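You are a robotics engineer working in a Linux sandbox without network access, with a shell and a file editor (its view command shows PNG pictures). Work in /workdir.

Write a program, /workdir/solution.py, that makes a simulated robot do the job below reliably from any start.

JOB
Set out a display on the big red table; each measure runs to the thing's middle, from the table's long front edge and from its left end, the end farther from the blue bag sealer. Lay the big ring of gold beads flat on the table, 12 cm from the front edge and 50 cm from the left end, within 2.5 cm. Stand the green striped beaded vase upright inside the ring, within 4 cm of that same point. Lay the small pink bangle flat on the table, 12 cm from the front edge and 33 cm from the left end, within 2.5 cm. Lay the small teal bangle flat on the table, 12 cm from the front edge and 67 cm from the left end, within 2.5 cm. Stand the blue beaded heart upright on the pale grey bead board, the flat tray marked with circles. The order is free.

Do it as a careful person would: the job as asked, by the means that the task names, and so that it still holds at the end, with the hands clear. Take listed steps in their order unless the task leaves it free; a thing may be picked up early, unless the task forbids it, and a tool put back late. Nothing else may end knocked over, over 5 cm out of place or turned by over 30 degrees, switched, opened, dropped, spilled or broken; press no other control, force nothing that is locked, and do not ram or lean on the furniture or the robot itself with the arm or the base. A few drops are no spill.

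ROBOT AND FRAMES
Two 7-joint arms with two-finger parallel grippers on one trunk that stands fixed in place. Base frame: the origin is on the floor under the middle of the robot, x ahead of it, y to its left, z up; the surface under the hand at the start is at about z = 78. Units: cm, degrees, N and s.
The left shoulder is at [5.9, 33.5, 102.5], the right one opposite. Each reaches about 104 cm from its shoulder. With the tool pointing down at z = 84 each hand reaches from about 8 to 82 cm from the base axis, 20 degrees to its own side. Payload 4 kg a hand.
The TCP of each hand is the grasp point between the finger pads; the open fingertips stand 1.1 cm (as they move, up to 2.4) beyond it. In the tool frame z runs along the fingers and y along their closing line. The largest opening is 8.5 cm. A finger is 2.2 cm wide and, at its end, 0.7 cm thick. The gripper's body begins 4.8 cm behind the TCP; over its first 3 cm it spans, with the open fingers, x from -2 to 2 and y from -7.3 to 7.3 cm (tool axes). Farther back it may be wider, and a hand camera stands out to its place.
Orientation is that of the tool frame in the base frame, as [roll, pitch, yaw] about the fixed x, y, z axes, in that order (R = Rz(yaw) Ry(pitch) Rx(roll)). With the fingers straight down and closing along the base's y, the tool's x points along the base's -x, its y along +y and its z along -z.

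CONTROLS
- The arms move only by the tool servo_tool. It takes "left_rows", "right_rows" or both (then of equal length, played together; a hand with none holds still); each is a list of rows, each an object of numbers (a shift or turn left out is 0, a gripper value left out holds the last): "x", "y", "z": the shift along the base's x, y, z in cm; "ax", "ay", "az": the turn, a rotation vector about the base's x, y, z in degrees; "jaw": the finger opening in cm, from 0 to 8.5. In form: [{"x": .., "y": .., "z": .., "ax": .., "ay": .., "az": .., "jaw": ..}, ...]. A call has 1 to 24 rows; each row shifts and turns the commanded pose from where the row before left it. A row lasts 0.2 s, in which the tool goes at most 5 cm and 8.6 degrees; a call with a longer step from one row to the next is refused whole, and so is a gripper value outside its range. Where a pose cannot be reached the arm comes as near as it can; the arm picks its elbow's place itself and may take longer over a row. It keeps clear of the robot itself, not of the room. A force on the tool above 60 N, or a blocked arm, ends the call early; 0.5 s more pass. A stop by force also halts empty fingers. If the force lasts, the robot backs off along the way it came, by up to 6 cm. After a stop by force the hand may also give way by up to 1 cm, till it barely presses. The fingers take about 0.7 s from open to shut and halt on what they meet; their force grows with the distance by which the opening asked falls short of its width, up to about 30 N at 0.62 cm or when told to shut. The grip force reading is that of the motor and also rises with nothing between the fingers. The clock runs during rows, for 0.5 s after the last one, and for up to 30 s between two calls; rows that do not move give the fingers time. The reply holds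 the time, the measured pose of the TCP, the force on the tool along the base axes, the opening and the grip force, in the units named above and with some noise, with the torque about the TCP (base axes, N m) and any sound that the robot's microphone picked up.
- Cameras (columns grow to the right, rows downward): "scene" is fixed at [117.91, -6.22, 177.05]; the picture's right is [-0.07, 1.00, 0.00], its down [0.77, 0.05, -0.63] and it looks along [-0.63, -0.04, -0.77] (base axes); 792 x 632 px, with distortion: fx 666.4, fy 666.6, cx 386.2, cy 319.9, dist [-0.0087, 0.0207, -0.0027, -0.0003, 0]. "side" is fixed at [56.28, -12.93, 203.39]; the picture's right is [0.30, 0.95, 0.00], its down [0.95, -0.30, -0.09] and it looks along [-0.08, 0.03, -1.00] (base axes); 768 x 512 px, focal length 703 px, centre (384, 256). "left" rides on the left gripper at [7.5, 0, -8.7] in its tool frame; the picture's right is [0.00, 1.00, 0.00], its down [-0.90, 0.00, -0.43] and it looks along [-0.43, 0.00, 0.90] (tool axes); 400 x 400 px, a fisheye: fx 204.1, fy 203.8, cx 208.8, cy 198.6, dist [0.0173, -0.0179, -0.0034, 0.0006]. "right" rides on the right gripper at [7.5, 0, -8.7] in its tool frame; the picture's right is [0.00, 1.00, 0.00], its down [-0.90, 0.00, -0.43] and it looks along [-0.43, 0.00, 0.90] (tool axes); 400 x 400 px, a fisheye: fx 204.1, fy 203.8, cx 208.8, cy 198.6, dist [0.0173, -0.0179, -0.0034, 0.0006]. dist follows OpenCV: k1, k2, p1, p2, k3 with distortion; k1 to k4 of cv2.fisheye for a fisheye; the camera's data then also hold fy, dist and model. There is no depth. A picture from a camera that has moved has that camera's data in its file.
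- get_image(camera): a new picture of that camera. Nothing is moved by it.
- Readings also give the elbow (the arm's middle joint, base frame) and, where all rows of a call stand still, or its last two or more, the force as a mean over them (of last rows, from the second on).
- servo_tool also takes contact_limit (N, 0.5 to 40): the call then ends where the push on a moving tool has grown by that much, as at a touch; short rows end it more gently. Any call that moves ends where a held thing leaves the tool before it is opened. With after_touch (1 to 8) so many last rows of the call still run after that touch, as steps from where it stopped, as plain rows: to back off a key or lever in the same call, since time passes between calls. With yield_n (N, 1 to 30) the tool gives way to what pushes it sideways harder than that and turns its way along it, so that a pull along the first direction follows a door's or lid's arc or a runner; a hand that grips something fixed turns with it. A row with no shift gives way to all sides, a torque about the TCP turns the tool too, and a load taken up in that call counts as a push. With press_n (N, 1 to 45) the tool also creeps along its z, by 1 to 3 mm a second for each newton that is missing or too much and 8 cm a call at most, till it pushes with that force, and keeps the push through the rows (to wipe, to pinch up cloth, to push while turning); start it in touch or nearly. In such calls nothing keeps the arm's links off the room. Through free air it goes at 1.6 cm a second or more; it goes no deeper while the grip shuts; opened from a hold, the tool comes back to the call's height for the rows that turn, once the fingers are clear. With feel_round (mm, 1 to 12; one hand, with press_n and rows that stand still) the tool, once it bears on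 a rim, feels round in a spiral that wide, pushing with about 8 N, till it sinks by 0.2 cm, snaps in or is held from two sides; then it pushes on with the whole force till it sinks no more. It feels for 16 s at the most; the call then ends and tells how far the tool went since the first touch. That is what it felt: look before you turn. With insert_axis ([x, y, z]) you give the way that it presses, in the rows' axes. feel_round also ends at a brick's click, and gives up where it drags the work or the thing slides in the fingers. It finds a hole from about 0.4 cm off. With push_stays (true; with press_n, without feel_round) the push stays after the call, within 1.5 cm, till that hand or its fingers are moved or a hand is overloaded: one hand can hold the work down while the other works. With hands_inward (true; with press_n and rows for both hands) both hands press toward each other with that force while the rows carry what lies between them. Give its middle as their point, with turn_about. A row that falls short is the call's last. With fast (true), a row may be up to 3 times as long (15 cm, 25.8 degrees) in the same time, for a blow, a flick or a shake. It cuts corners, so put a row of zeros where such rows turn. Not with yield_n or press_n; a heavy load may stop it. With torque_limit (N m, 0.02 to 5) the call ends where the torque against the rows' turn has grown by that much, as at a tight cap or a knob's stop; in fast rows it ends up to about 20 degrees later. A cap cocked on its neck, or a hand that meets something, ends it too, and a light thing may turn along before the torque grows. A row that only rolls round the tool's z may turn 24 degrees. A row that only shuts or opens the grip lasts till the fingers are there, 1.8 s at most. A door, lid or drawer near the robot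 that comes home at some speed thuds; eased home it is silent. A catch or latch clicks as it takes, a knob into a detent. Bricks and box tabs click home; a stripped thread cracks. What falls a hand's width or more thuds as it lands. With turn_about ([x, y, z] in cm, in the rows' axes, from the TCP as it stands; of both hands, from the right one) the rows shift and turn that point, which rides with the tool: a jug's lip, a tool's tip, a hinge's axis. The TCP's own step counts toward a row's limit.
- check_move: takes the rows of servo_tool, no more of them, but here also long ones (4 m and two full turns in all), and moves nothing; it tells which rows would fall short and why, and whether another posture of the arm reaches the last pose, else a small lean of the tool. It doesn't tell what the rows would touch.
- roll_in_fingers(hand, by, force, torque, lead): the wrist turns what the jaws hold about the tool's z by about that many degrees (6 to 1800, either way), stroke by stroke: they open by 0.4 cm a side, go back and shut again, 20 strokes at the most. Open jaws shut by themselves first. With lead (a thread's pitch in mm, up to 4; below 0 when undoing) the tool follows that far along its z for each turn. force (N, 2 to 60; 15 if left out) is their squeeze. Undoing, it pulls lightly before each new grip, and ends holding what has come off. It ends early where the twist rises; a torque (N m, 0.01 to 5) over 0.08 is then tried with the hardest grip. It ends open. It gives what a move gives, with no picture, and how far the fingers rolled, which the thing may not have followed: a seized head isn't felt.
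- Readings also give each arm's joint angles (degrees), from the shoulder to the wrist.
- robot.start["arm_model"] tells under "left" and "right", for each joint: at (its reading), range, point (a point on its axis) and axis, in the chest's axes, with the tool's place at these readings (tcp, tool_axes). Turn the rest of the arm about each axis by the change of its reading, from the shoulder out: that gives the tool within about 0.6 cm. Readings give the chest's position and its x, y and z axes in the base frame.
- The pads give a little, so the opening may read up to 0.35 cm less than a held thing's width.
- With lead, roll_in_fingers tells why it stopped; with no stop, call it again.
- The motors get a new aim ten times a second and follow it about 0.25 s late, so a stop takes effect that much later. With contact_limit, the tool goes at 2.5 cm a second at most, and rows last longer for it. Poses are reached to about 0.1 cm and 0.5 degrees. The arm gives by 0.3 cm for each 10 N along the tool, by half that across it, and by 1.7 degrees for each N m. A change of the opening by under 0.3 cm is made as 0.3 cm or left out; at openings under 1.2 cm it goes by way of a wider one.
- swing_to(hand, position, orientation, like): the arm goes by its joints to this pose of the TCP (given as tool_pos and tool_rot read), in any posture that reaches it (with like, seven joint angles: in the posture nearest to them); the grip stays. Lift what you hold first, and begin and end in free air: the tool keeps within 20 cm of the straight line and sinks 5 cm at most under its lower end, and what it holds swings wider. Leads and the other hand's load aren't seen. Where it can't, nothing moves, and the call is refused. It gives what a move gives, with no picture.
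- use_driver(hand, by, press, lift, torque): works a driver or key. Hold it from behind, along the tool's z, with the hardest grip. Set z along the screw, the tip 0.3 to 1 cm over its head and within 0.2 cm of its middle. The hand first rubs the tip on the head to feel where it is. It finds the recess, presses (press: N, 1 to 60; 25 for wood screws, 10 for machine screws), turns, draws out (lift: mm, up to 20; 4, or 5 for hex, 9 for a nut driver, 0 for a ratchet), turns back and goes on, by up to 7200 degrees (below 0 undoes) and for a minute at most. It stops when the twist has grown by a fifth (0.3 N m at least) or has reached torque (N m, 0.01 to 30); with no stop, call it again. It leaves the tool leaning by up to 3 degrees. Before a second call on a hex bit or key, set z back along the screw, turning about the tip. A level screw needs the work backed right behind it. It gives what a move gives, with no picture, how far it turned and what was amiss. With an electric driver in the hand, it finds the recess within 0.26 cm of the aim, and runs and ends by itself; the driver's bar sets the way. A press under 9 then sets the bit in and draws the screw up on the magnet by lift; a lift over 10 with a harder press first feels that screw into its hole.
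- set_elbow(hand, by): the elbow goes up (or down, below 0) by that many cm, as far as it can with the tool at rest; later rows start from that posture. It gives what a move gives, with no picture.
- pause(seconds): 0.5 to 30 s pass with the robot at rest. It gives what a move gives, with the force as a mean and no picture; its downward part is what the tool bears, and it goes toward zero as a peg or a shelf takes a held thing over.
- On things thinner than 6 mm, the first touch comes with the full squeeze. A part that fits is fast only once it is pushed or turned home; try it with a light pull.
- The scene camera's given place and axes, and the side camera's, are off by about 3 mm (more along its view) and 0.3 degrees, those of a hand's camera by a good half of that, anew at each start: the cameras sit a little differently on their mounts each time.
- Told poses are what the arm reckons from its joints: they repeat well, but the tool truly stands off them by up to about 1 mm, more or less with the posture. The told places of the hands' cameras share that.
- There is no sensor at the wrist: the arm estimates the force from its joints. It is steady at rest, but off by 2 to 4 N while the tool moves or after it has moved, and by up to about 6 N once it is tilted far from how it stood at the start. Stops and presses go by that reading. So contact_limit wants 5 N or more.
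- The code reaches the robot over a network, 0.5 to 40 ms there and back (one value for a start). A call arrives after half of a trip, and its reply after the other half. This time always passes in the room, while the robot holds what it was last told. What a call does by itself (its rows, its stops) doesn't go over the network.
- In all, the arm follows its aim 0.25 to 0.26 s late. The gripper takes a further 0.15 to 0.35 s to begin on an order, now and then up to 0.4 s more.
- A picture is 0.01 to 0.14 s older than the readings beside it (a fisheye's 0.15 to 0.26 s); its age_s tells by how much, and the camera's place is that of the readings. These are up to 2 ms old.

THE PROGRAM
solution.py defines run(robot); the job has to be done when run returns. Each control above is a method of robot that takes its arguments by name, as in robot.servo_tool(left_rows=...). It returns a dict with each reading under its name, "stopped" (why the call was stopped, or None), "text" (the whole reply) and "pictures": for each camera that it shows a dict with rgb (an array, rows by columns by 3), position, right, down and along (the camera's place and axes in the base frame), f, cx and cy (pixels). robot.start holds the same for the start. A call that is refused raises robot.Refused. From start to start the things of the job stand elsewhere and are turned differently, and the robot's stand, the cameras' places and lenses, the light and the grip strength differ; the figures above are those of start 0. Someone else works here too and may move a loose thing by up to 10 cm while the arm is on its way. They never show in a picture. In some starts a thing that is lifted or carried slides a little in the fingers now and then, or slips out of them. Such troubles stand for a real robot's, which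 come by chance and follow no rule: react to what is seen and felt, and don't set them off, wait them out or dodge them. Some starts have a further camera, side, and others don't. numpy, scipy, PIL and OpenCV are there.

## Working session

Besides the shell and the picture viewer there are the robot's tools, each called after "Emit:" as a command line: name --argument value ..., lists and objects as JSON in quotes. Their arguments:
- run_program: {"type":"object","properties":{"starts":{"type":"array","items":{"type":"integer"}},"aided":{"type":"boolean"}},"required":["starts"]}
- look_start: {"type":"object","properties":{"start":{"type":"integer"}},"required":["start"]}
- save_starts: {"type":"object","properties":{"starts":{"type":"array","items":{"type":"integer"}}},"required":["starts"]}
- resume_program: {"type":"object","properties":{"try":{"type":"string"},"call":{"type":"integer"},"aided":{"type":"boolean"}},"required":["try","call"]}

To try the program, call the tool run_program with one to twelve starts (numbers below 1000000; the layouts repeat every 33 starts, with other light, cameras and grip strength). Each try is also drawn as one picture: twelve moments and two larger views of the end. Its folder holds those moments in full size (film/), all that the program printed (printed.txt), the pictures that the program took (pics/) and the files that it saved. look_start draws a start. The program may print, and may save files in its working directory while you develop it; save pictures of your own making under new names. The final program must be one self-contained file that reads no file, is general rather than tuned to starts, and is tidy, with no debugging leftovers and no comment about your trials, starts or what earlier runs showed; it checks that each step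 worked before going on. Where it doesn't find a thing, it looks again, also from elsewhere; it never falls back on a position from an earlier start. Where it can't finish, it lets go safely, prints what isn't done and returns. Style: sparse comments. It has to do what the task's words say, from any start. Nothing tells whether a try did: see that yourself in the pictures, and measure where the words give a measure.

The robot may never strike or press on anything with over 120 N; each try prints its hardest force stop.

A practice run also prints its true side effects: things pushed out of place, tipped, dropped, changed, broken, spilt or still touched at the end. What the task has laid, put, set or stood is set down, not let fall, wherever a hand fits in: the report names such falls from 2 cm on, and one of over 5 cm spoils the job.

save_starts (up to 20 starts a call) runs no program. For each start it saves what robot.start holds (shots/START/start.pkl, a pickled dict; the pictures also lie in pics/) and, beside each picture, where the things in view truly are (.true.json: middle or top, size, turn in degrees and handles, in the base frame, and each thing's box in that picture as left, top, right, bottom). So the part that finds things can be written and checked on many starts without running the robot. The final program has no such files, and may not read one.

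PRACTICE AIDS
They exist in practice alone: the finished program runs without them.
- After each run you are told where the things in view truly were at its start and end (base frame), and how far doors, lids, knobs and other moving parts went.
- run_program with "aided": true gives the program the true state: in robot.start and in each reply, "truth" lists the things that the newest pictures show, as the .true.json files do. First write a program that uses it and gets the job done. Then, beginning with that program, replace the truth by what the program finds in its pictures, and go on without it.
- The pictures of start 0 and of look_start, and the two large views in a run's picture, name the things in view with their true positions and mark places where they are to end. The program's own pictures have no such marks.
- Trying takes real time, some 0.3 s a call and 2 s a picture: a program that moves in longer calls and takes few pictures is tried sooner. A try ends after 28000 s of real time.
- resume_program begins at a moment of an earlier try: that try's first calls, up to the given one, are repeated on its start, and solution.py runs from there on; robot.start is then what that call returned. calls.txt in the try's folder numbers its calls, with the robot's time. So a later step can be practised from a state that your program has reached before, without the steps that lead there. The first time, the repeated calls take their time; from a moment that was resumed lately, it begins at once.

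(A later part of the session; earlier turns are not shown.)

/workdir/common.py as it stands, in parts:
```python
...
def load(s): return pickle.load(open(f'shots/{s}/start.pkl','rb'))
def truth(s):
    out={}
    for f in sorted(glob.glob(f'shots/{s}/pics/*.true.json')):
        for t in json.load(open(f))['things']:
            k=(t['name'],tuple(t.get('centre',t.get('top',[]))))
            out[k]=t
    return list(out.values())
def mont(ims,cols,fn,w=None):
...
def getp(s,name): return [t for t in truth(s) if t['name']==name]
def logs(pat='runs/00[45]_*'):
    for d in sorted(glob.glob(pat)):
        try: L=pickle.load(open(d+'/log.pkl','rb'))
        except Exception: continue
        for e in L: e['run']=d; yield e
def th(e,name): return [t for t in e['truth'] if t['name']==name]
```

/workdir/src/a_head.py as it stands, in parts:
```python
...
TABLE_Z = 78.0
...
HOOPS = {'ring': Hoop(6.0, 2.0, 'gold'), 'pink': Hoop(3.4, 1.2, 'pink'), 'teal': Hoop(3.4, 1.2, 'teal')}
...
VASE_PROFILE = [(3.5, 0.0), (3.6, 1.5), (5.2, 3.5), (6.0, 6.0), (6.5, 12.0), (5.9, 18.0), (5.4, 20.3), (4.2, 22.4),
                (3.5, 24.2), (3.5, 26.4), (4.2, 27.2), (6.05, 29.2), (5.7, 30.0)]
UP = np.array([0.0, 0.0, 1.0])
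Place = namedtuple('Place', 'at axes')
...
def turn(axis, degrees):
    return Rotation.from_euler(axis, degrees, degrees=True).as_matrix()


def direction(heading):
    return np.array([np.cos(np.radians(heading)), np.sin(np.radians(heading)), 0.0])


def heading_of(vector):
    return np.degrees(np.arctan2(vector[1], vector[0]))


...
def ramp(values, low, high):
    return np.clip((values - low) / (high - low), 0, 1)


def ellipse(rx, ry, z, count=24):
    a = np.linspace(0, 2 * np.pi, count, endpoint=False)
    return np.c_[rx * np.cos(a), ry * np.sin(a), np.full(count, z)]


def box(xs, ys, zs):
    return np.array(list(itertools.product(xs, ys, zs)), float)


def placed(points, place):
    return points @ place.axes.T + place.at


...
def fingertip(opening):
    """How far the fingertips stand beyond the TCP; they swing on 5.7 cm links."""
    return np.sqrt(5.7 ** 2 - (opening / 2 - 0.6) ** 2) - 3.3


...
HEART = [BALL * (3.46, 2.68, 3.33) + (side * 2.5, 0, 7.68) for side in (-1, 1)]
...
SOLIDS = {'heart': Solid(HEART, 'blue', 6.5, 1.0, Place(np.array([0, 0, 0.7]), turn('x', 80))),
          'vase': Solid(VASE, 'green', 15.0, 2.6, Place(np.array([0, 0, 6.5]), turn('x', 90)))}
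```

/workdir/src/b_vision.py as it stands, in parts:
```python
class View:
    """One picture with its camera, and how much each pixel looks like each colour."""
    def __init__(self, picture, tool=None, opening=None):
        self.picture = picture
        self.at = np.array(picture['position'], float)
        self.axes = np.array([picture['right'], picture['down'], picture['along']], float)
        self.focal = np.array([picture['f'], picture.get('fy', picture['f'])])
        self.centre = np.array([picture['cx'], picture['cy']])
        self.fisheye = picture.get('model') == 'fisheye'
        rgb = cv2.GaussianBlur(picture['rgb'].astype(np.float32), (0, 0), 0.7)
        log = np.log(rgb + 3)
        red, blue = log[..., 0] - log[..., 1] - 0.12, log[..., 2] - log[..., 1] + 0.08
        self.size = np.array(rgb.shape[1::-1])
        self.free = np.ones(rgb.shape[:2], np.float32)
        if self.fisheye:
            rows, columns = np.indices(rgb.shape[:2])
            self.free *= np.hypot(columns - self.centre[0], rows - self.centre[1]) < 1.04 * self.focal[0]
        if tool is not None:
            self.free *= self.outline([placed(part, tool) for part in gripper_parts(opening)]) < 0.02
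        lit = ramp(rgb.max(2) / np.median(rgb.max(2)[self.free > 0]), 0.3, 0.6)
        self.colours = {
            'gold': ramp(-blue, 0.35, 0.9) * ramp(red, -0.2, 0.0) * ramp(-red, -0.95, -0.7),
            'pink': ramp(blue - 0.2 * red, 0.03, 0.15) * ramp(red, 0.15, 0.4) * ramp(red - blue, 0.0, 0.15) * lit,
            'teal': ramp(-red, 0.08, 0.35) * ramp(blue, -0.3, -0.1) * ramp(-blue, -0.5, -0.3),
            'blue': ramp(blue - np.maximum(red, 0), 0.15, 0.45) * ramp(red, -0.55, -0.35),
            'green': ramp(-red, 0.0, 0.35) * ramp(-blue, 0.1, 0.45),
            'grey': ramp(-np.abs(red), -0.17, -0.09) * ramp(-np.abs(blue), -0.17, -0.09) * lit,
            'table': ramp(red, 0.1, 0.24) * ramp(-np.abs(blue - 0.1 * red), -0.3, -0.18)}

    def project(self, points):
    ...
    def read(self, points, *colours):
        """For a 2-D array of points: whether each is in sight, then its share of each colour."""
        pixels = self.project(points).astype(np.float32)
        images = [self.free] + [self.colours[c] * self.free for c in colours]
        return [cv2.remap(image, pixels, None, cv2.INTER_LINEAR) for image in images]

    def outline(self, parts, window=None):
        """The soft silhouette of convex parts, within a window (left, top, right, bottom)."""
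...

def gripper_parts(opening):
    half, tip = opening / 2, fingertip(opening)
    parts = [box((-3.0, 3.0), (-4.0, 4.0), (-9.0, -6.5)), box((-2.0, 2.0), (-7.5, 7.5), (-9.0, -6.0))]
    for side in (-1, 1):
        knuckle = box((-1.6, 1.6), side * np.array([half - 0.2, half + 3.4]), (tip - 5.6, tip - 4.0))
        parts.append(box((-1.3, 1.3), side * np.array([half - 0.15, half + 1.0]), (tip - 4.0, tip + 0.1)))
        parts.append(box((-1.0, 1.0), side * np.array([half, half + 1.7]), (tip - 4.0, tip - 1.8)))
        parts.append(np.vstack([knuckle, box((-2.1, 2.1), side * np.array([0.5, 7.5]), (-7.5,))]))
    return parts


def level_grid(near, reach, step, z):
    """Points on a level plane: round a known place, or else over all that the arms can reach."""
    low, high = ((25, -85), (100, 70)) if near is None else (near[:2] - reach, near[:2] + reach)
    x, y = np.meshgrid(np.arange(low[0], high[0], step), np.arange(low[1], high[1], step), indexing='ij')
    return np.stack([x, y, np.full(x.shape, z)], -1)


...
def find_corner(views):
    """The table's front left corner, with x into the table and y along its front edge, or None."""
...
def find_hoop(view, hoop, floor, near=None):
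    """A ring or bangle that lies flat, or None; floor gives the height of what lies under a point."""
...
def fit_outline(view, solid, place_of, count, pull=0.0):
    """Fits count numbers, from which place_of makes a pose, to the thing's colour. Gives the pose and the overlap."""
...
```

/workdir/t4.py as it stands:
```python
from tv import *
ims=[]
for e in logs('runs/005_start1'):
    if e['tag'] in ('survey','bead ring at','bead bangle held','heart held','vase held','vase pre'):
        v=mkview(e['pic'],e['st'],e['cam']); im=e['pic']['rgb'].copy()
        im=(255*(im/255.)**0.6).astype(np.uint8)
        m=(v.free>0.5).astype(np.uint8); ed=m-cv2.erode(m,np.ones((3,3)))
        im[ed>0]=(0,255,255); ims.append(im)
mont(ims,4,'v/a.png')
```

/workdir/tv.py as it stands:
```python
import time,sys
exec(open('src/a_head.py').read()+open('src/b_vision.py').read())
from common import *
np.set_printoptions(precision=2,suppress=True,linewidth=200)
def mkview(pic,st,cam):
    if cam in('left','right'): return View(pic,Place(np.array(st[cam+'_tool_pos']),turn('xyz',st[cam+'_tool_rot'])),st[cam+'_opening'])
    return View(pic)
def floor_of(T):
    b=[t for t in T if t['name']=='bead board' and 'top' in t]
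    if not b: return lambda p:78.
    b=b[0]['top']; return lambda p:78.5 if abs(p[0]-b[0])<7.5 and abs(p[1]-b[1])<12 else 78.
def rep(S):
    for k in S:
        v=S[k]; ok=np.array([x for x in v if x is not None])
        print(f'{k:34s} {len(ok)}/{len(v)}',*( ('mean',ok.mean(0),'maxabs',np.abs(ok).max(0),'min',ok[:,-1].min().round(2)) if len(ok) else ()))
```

View /workdir/v/a.png

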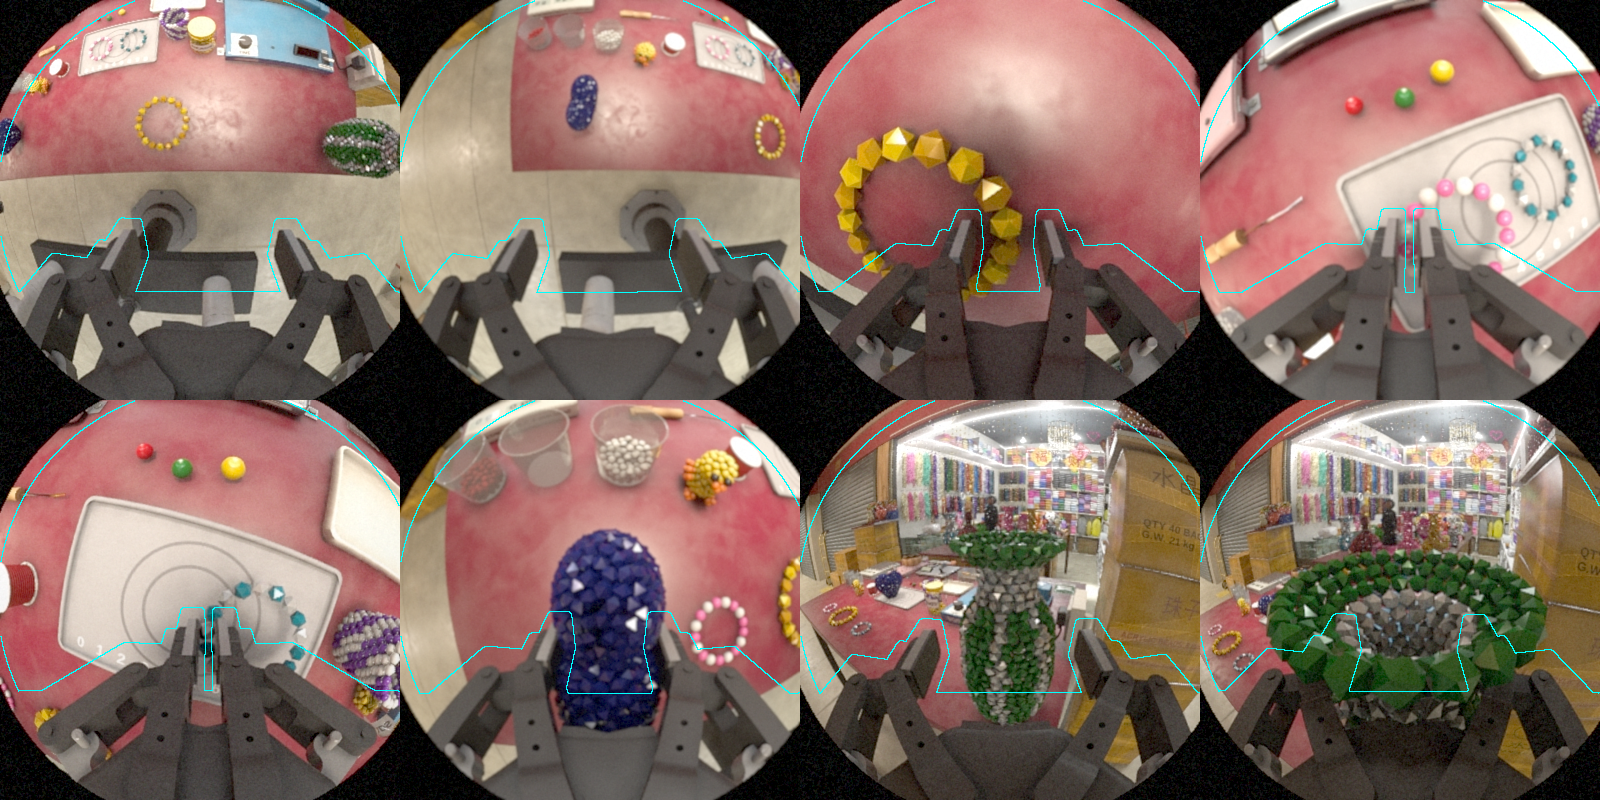

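```bash
cd /workdir && python - <<'E'
import re
s=open('src/b_vision.py').read()
a=s.index('def gripper_parts'); b=s.index('def level_grid')
s=s[:a]+'''def gripper_parts(opening):
    half, tip = opening / 2, fingertip(opening)
    parts = [box((-2.0, 2.4), (y, y + 3.0), (-8.5, -5.5)) for y in np.arange(-7.5, 7.5, 3.0)]
    for side in (-1, 1):
        knuckle = box((-1.4, 1.4), side * np.array([half - 0.1, half + 2.6]), (tip - 4.4,))
        parts.append(box((-1.15, 1.15), side * np.array([half - 0.1, half + 0.9]), (tip - 4.4, tip + 0.05)))
        parts.append(np.vstack([knuckle, box((-0.8, 0.8), (side * (half + 1.0),), (tip - 1.6,))]))
        parts.append(np.vstack([knuckle, box((-2.0, 2.0), side * np.array([0.8, 5.0]), (-7.5,))]))
    return parts


'''+s[b:]
s=s.replace("""            self.free *= np.hypot(columns - self.centre[0], rows - self.centre[1]) < 1.04 * self.focal[0]
""","""            self.free *= np.hypot(columns - self.centre[0], rows - self.centre[1]) < 1.04 * self.focal[0]
            self.free *= rows < self.centre[1] + 0.58 * self.focal[1]
""")
open('src/b_vision.py','w').write(s)
E
python t4.py
cat > t5.py <<'E'
from tv import *
def fit_held(view,solid,tool,held):
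    def place_of(x):
        spin=turn('y',8*x[2])
        return Place(placed(spin@held.at+(x[0],x[3],x[1]),tool),tool.axes@spin@held.axes)
    return fit_outline(view,solid,place_of,4,pull=3.0)
for k,n,side in (('heart','beaded heart','left'),('vase','striped beaded vase','right')):
  for e in logs():
    if e['cam']!=side: continue
    st=e['st']; tool=Place(np.array(st[side+'_tool_pos']),turn('xyz',st[side+'_tool_rot']))
    if e['tag']==k+' at':
        t=th(e,n)[0]; p=Place(np.r_[t['centre'][:2],78.],turn('z',t['yaw']))
        rel=tool.axes.T@(p.at-tool.at); rel[1]=0
        held=Place(rel,tool.axes.T@p.axes); out=e['run'][5:]
    if e['tag'] in (k+' held',k+' held2',k+' down'):
        v=mkview(e['pic'],st,side); p,ov=fit_held(v,SOLIDS[k],tool,held)
        t=th(e,n)[0]; mid=placed(np.array([0,0,5.45 if k=='heart' else 15.35]),p)
        lean=np.degrees(np.arcsin(p.axes[:,2]@direction(heading_of(tool.axes[:,1])+90)))
        print(out,e['tag'],'err',(mid-t['centre'])@turn('z',heading_of(tool.axes[:,1])+90),'lean %.1f'%lean,'true',t['tilt'],'ov %.2f'%ov)
E
python t5.py
```

```text
004_start3 heart held err [ 0.56 -0.05  0.01] lean -8.2 true 0 ov 0.98
004_start3 heart held2 err [ 0.74 -0.02  0.09] lean -12.2 true 0 ov 0.98
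004_start3 heart down err [ 0.77 -0.06  0.13] lean -11.7 true 0 ov 0.98
005_start0 heart held err [0.3  0.03 0.21] lean -3.7 true 0 ov 0.98
005_start0 heart held2 err [ 0.55  0.1  -0.05] lean -8.6 true 0 ov 0.98
005_start0 heart down err [ 0.63  0.03 -0.08] lean -9.6 true 0 ov 0.97
005_start1 heart held err [0.08 0.12 0.84] lean -2.5 true 1 ov 0.99
005_start1 heart held2 err [0.36 0.07 0.69] lean -1.9 true 6 ov 0.99
005_start1 heart down err [0.28 0.06 0.71] lean -0.9 true 7 ov 0.99
005_start10 heart held err [0.51 0.06 0.44] lean -6.0 true 0 ov 0.98
005_start10 heart held2 err [0.67 0.06 0.38] lean -9.4 true 0 ov 0.98
005_start10 heart down err [0.84 0.09 0.19] lean -10.7 true 0 ov 0.98
005_start16 heart held err [0.52 0.06 0.41] lean -6.5 true 0 ov 0.98
005_start16 heart held2 err [0.74 0.05 0.36] lean -10.3 true 0 ov 0.98
005_start16 heart down err [0.74 0.08 0.38] lean -10.5 true 0 ov 0.98
005_start2 heart held err [ 0.52 -0.07 -0.27] lean -10.5 true 0 ov 0.96
005_start2 heart held2 err [ 0.57 -0.14 -0.09] lean -10.7 true 0 ov 0.98
005_start2 heart down err [ 0.66 -0.1  -0.11] lean -12.4 true 0 ov 0.98
005_start22 heart held err [0.33 0.04 0.13] lean -8.0 true 0 ov 0.97
005_start22 heart held2 err [ 0.34 -0.02  0.1 ] lean -6.8 true 0 ov 0.97
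005_start22 heart down err [ 0.36 -0.04  0.24] lean -6.8 true 0 ov 0.97
005_start23 heart held err [ 0.56 -0.06  0.1 ] lean -11.2 true 0 ov 0.98
005_start23 heart held2 err [ 0.56 -0.24  0.14] lean -11.6 true 0 ov 0.98
005_start23 heart down err [ 0.59 -0.22  0.2 ] lean -12.3 true 0 ov 0.99
005_start5 heart held err [0.73 0.03 0.08] lean -8.9 true 0 ov 0.98
005_start5 heart held2 err [ 0.75 -0.01  0.16] lean -9.7 true 1 ov 0.98
005_start5 heart down err [0.91 0.01 0.09] lean -10.9 true 0 ov 0.98
005_start6 heart held err [0.28 0.1  0.16] lean -9.2 true 0 ov 0.99
005_start6 heart held2 err [0.3  0.1  0.37] lean -9.5 true 1 ov 0.99
005_start6 heart down err [0.31 0.06 0.33] lean -9.2 true 0 ov 0.99
005_start9 heart held err [ 0.36 -0.14 -0.31] lean -10.2 true 0 ov 0.97
005_start9 heart held2 err [ 0.6  -0.33 -0.43] lean -11.3 true 0 ov 0.98
005_start9 heart down err [ 0.63 -0.25 -0.33] lean -12.4 true 0 ov 0.98
004_start3 vase held err [-0.44  0.02  0.07] lean 1.8 true 1 ov 0.70
004_start3 vase held2 err [-0.5  -0.08  0.07] lean 1.6 true 0 ov 0.71
005_start0 vase held err [-0.41 -0.06  0.12] lean 0.7 true 0 ov 0.71
005_start0 vase held2 err [-0.4  -0.01  0.09] lean 0.5 true 0 ov 0.71
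005_start1 vase held err [-0.55  0.14 -0.04] lean 1.1 true 0 ov 0.73
005_start1 vase held2 err [-0.67  0.2  -0.02] lean 1.5 true 0 ov 0.73
005_start10 vase held err [0.03 0.08 0.15] lean 1.0 true 0 ov 0.68
005_start10 vase held2 err [-0.15  0.12  0.11] lean 1.2 true 0 ov 0.68
005_start16 vase held err [-0.36  0.07  0.07] lean 1.5 true 0 ov 0.72
005_start16 vase held2 err [-0.56  0.07  0.1 ] lean 1.5 true 0 ov 0.72
005_start2 vase held err [-0.32  0.08 -0.02] lean 1.8 true 0 ov 0.70
005_start2 vase held2 err [-0.24 -0.01 -0.02] lean 1.5 true 0 ov 0.70
005_start22 vase held err [-0.37 -0.1  -0.13] lean 1.4 true 0 ov 0.72
005_start22 vase held2 err [-0.35  0.   -0.01] lean 1.4 true 0 ov 0.72
005_start23 vase held err [-0.4   0.11 -0.13] lean 1.4 true 0 ov 0.72
005_start23 vase held2 err [-0.31  0.09 -0.14] lean 0.9 true 0 ov 0.72
005_start5 vase held err [-0.14 -0.14 -0.09] lean 0.6 true 0 ov 0.72
005_start5 vase held2 err [-0.18 -0.17 -0.02] lean 1.0 true 0 ov 0.72
005_start6 vase held err [-0.58 -0.1   0.35] lean 1.3 true 0 ov 0.71
005_start6 vase held2 err [-0.64 -0.08  0.29] lean 1.7 true 0 ov 0.71
005_start9 vase held err [-0.33 -0.14  0.21] lean 1.3 true 0 ov 0.69
005_start9 vase held2 err [-0.55 -0.23  0.17] lean 1.6 true 0 ov 0.70
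```

View /workdir/v/a.png

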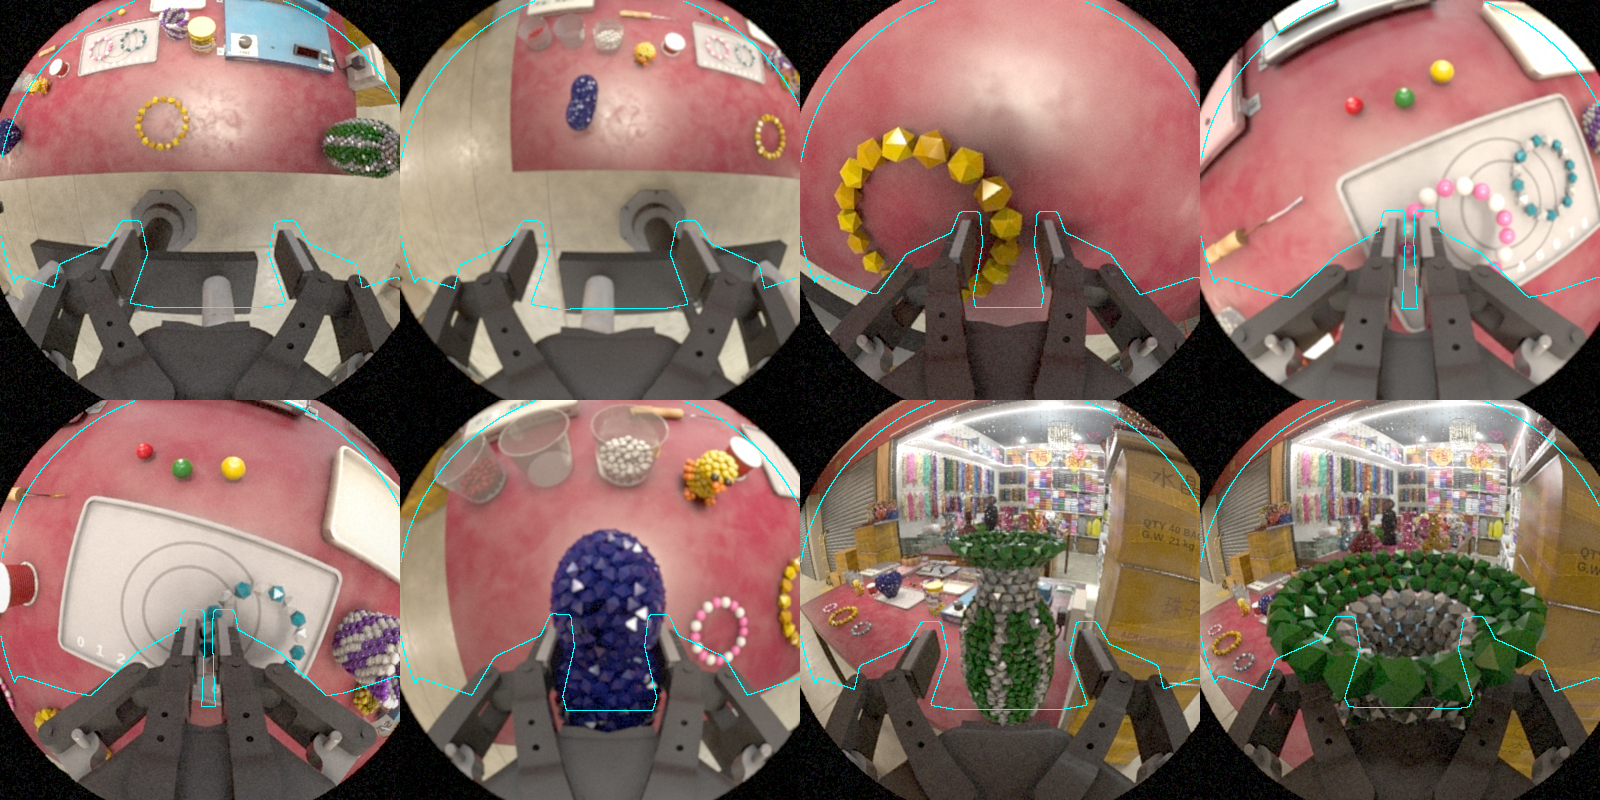

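```bash
cd /workdir && cat > t6.py <<'E'
from tv import *
import copy
def find_clutter(views, corner, known):
    """Points over the table behind which no picture shows bare table, leaving out the known things."""
    grid = level_grid(None, None, 1.0, 0.0).reshape(-1, 3)
    points = grid + (TABLE_Z + np.arange(1.5, 13.0, 1.5))[:, None, None] * UP
    looks, bare = np.zeros((2,) + points.shape[:2])
    for view in views:
        seen, red = view.without(known).read(points, 'table')
        behind = view.at + (points - view.at) * (TABLE_Z - view.at[2]) / (points[..., 2:] - view.at[2])
        behind = (behind - corner.at) @ corner.axes
        seen = (seen > 0.99) & (behind[..., 0] > 1.5) & (behind[..., 1] < -1.5)
        looks += seen
        bare += seen * red
    return points[(looks >= 2) & (bare < 0.5)]
def without(self, parts):
    other=copy.copy(self); other.free=self.free*(self.outline(parts)<0.01); return other
View.without=without
ims=[]
for run in sorted(glob.glob('runs/00[45]_*'))[:8]:
    s=int(run.split('start')[1]); S=load(s); L=list(logs(run))
    V=[mkview(e['pic'],e['st'],e['cam']) for e in L if e['tag'] in('survey','corner')]+[mkview(S['pictures'][c],S,c) for c in ('scene','left','right')]
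    c=find_corner(V[:3]); known=[]
    for k,n in (('heart','beaded heart'),('vase','striped beaded vase')):
        t=getp(s,n)[0]; p=Place(np.r_[t['centre'][:2],78.],turn('z',t['yaw']))
        known+= [placed(q*(1.15,1.15,1.03),p) for q in ([np.vstack(HEART)] if k=='heart' else [np.vstack([ellipse(r,r,z) for r,z in VASE_PROFILE])])]
    t0=time.time(); P=find_clutter(V,c,known); print(len(P),time.time()-t0)
    H=np.zeros((75,155)); np.maximum.at(H,((P[:,0]-25).round().astype(int),(P[:,1]+85).round().astype(int)),P[:,2]-78)
    im=cv2.applyColorMap((H*20).astype(np.uint8),cv2.COLORMAP_TURBO)[...,::-1]; im=cv2.resize(im,None,fx=5,fy=5,interpolation=cv2.INTER_NEAREST).copy()
    for t in truth(s):
        if 'centre' in t: cv2.circle(im,(int((t['centre'][1]+85.5)*5),int((t['centre'][0]-24.5)*5)),int(t.get('size',[2])[0]*2.5),(255,255,255),1)
    ims.append(im)
mont(ims,2,'v/a.png')
E
python t6.py
```

```text
7327 0.05431365966796875
12282 0.05427908897399902
8969 0.05382251739501953
12548 0.05193638801574707
5610 0.059259653091430664
12404 0.054663658142089844
11371 0.052961111068725586
8680 0.06245541572570801
```

View /workdir/v/a.png

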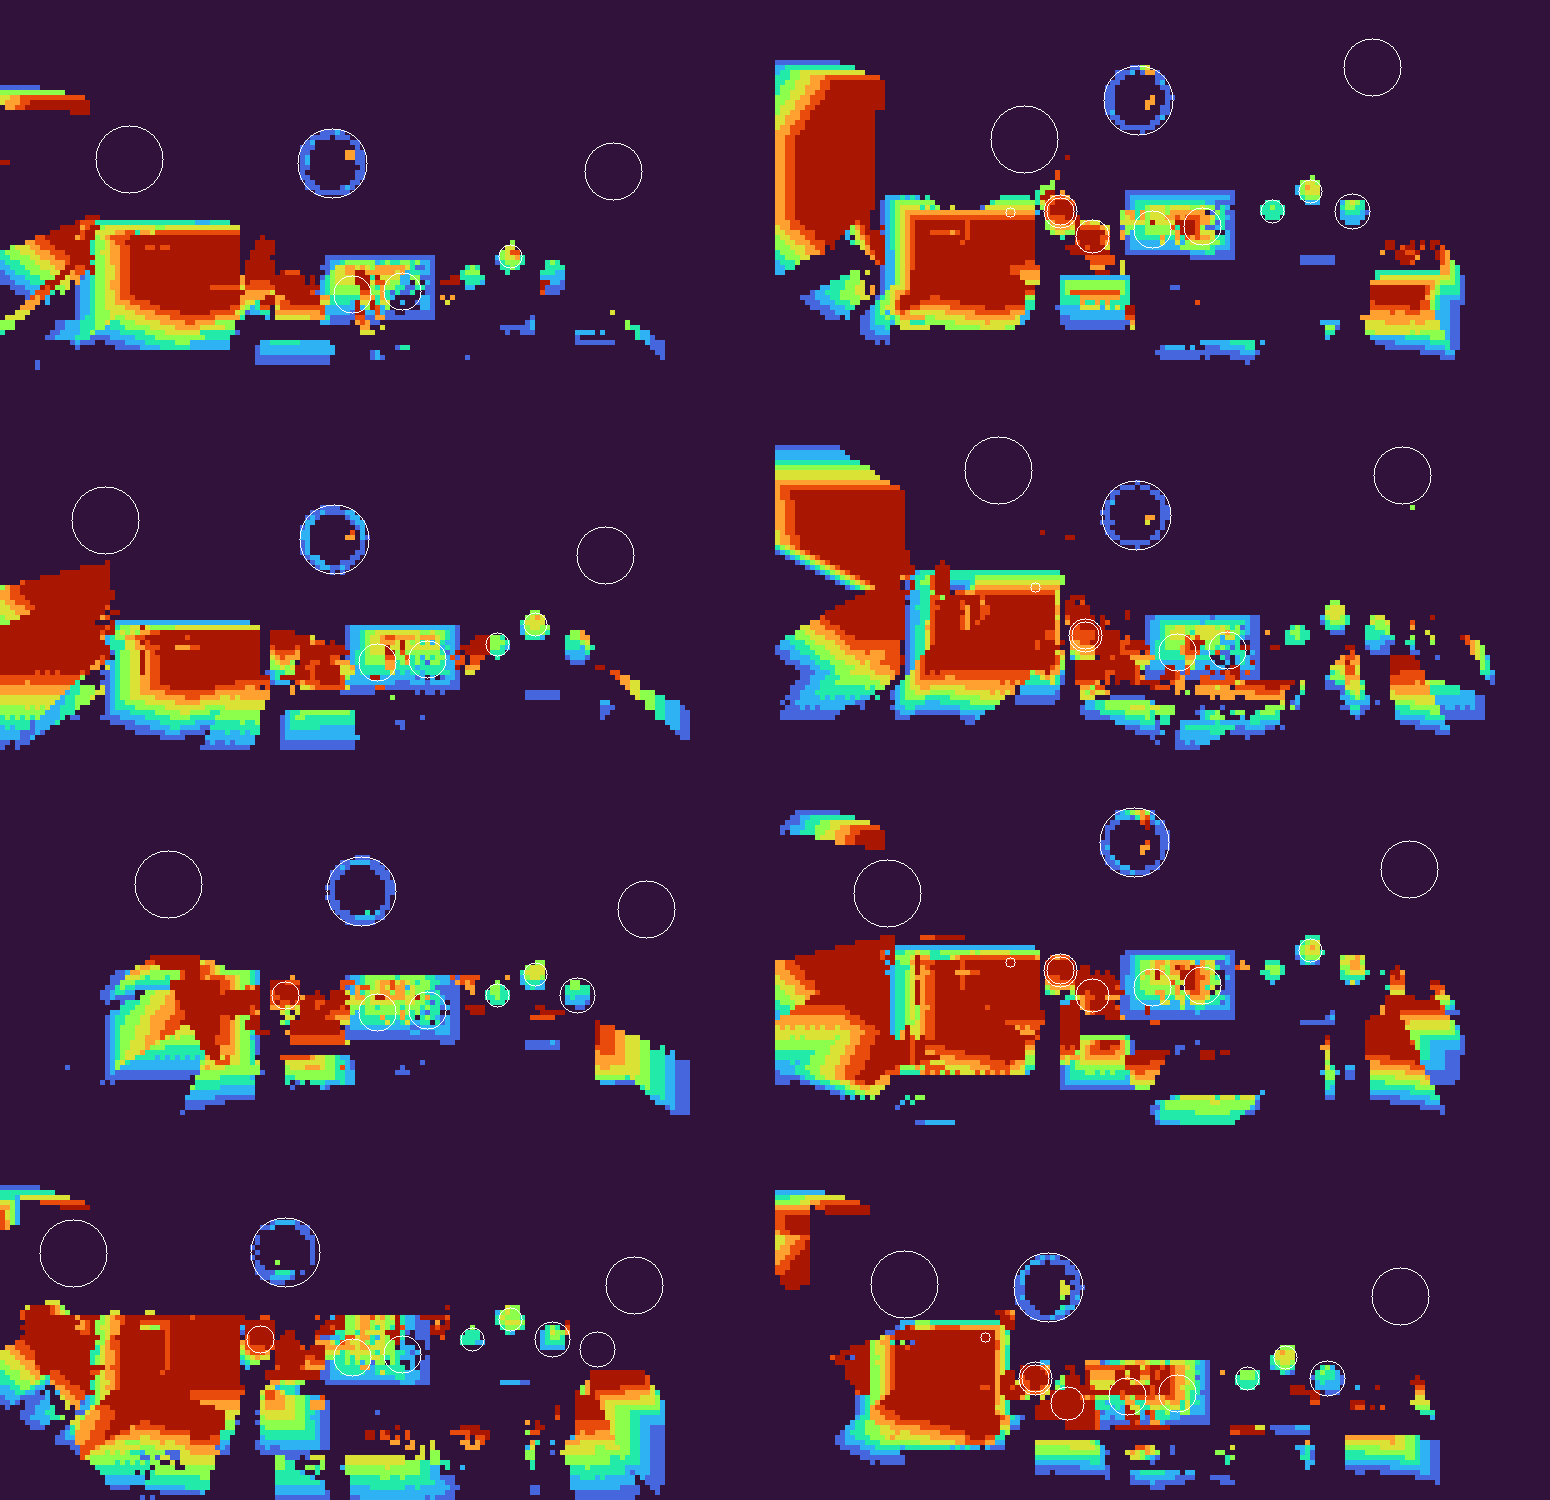

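```bash
cd /workdir && cat > t7.py <<'E'
from tv import *
ims=[]
for e in logs('runs/005_start[26]*'):
    if (e['tag'],e['cam']) in (('survey','right'),('vase pre','right'),('vase done','right'),('vase held2','left')):
        im=e['pic']['rgb']; rgb=cv2.GaussianBlur(im.astype(np.float32),(0,0),0.7); log=np.log(rgb+3)
        red, blue = log[..., 0] - log[..., 1] - 0.12, log[..., 2] - log[..., 1] + 0.08
        v=mkview(e['pic'],e['st'],e['cam'])
        plain=ramp(-np.abs(red),-0.24,-0.16)*ramp(-np.abs(blue),-0.24,-0.16)
        o=np.dstack([v.colours['table'],v.colours['green'],plain])*255
        ims+= [(255*(im/255.)**0.7).astype(np.uint8),o.astype(np.uint8)]
mont(ims[:24],8,'v/a.png',w=250)
E
python t7.py
```

```text
(no output)
```

View /workdir/v/a.png

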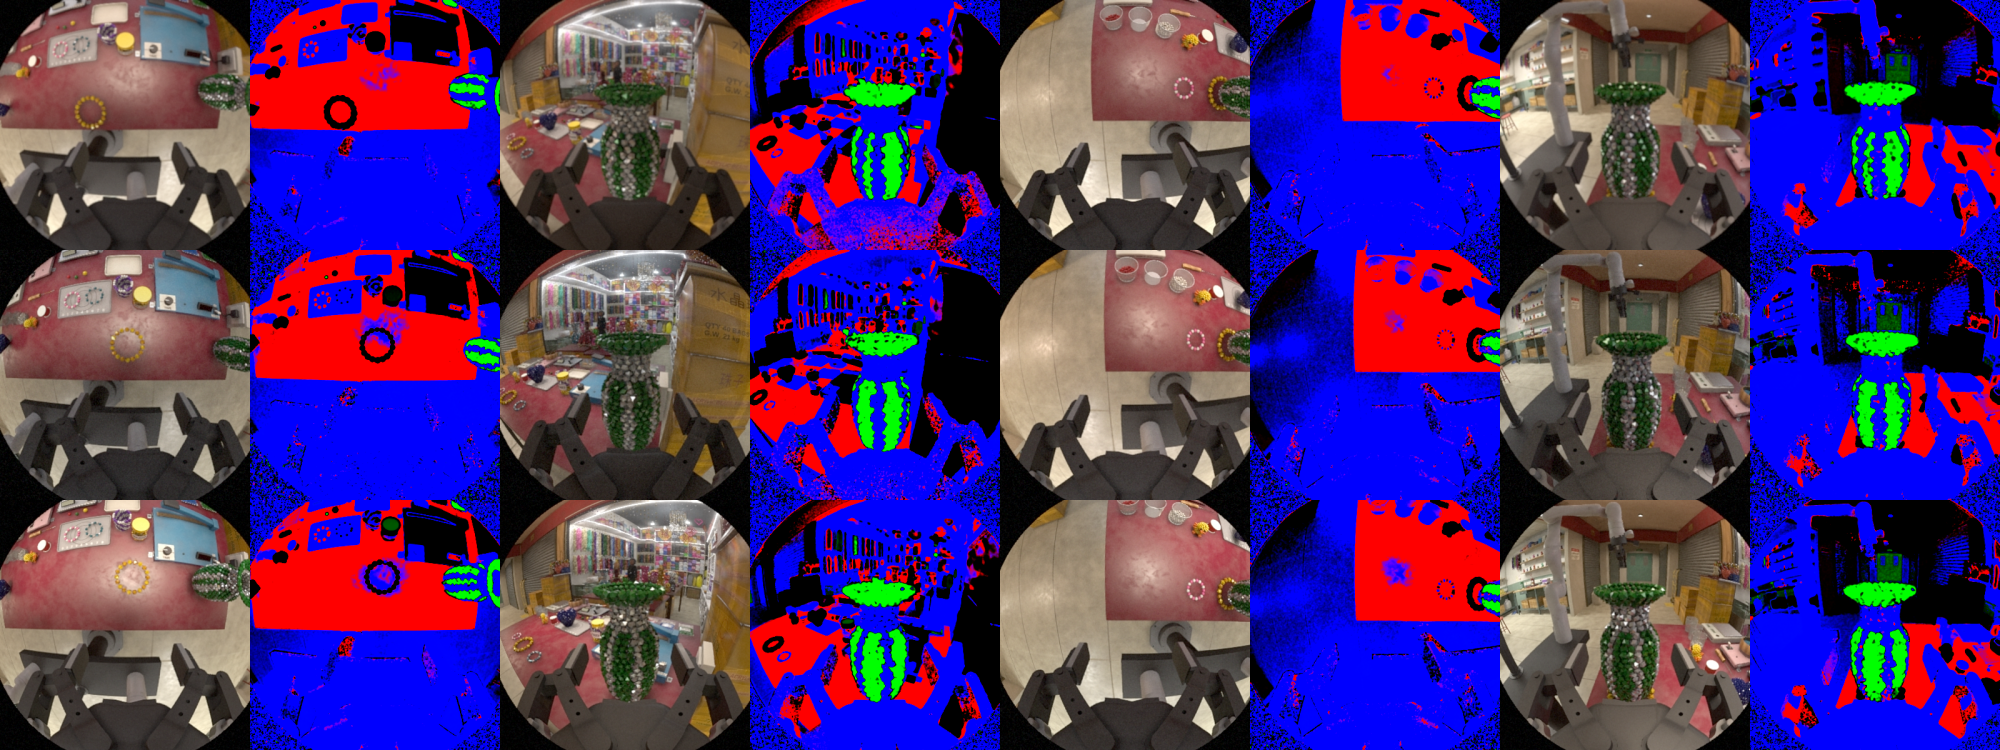

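```bash
cd /workdir && cat > t8.py <<'E'
from tv import *
ims=[]
for e in logs():
    if (e['tag'],e['cam']) in (('survey','left'),('end','scene')) and len(ims)<24:
        v=mkview(e['pic'],e['st'],e['cam']); fl=floor_of(e['truth'])
        if e['cam']=='scene': continue
        im=e['pic']['rgb'].copy(); o=(np.dstack([v.colours['pink'],v.colours['teal'],v.colours['gold']])*255).astype(np.uint8)
        for k in HOOPS:
            p=find_hoop(v,HOOPS[k],fl)
            if p is not None: cv2.putText(im,k[0],tuple(v.project(p.at).astype(int)),0,0.6,(0,255,0),2)
        ims+=[im[:220],o[:220]]
mont(ims,4,'v/a.png')
E
python t8.py
```

```text
(no output)
```

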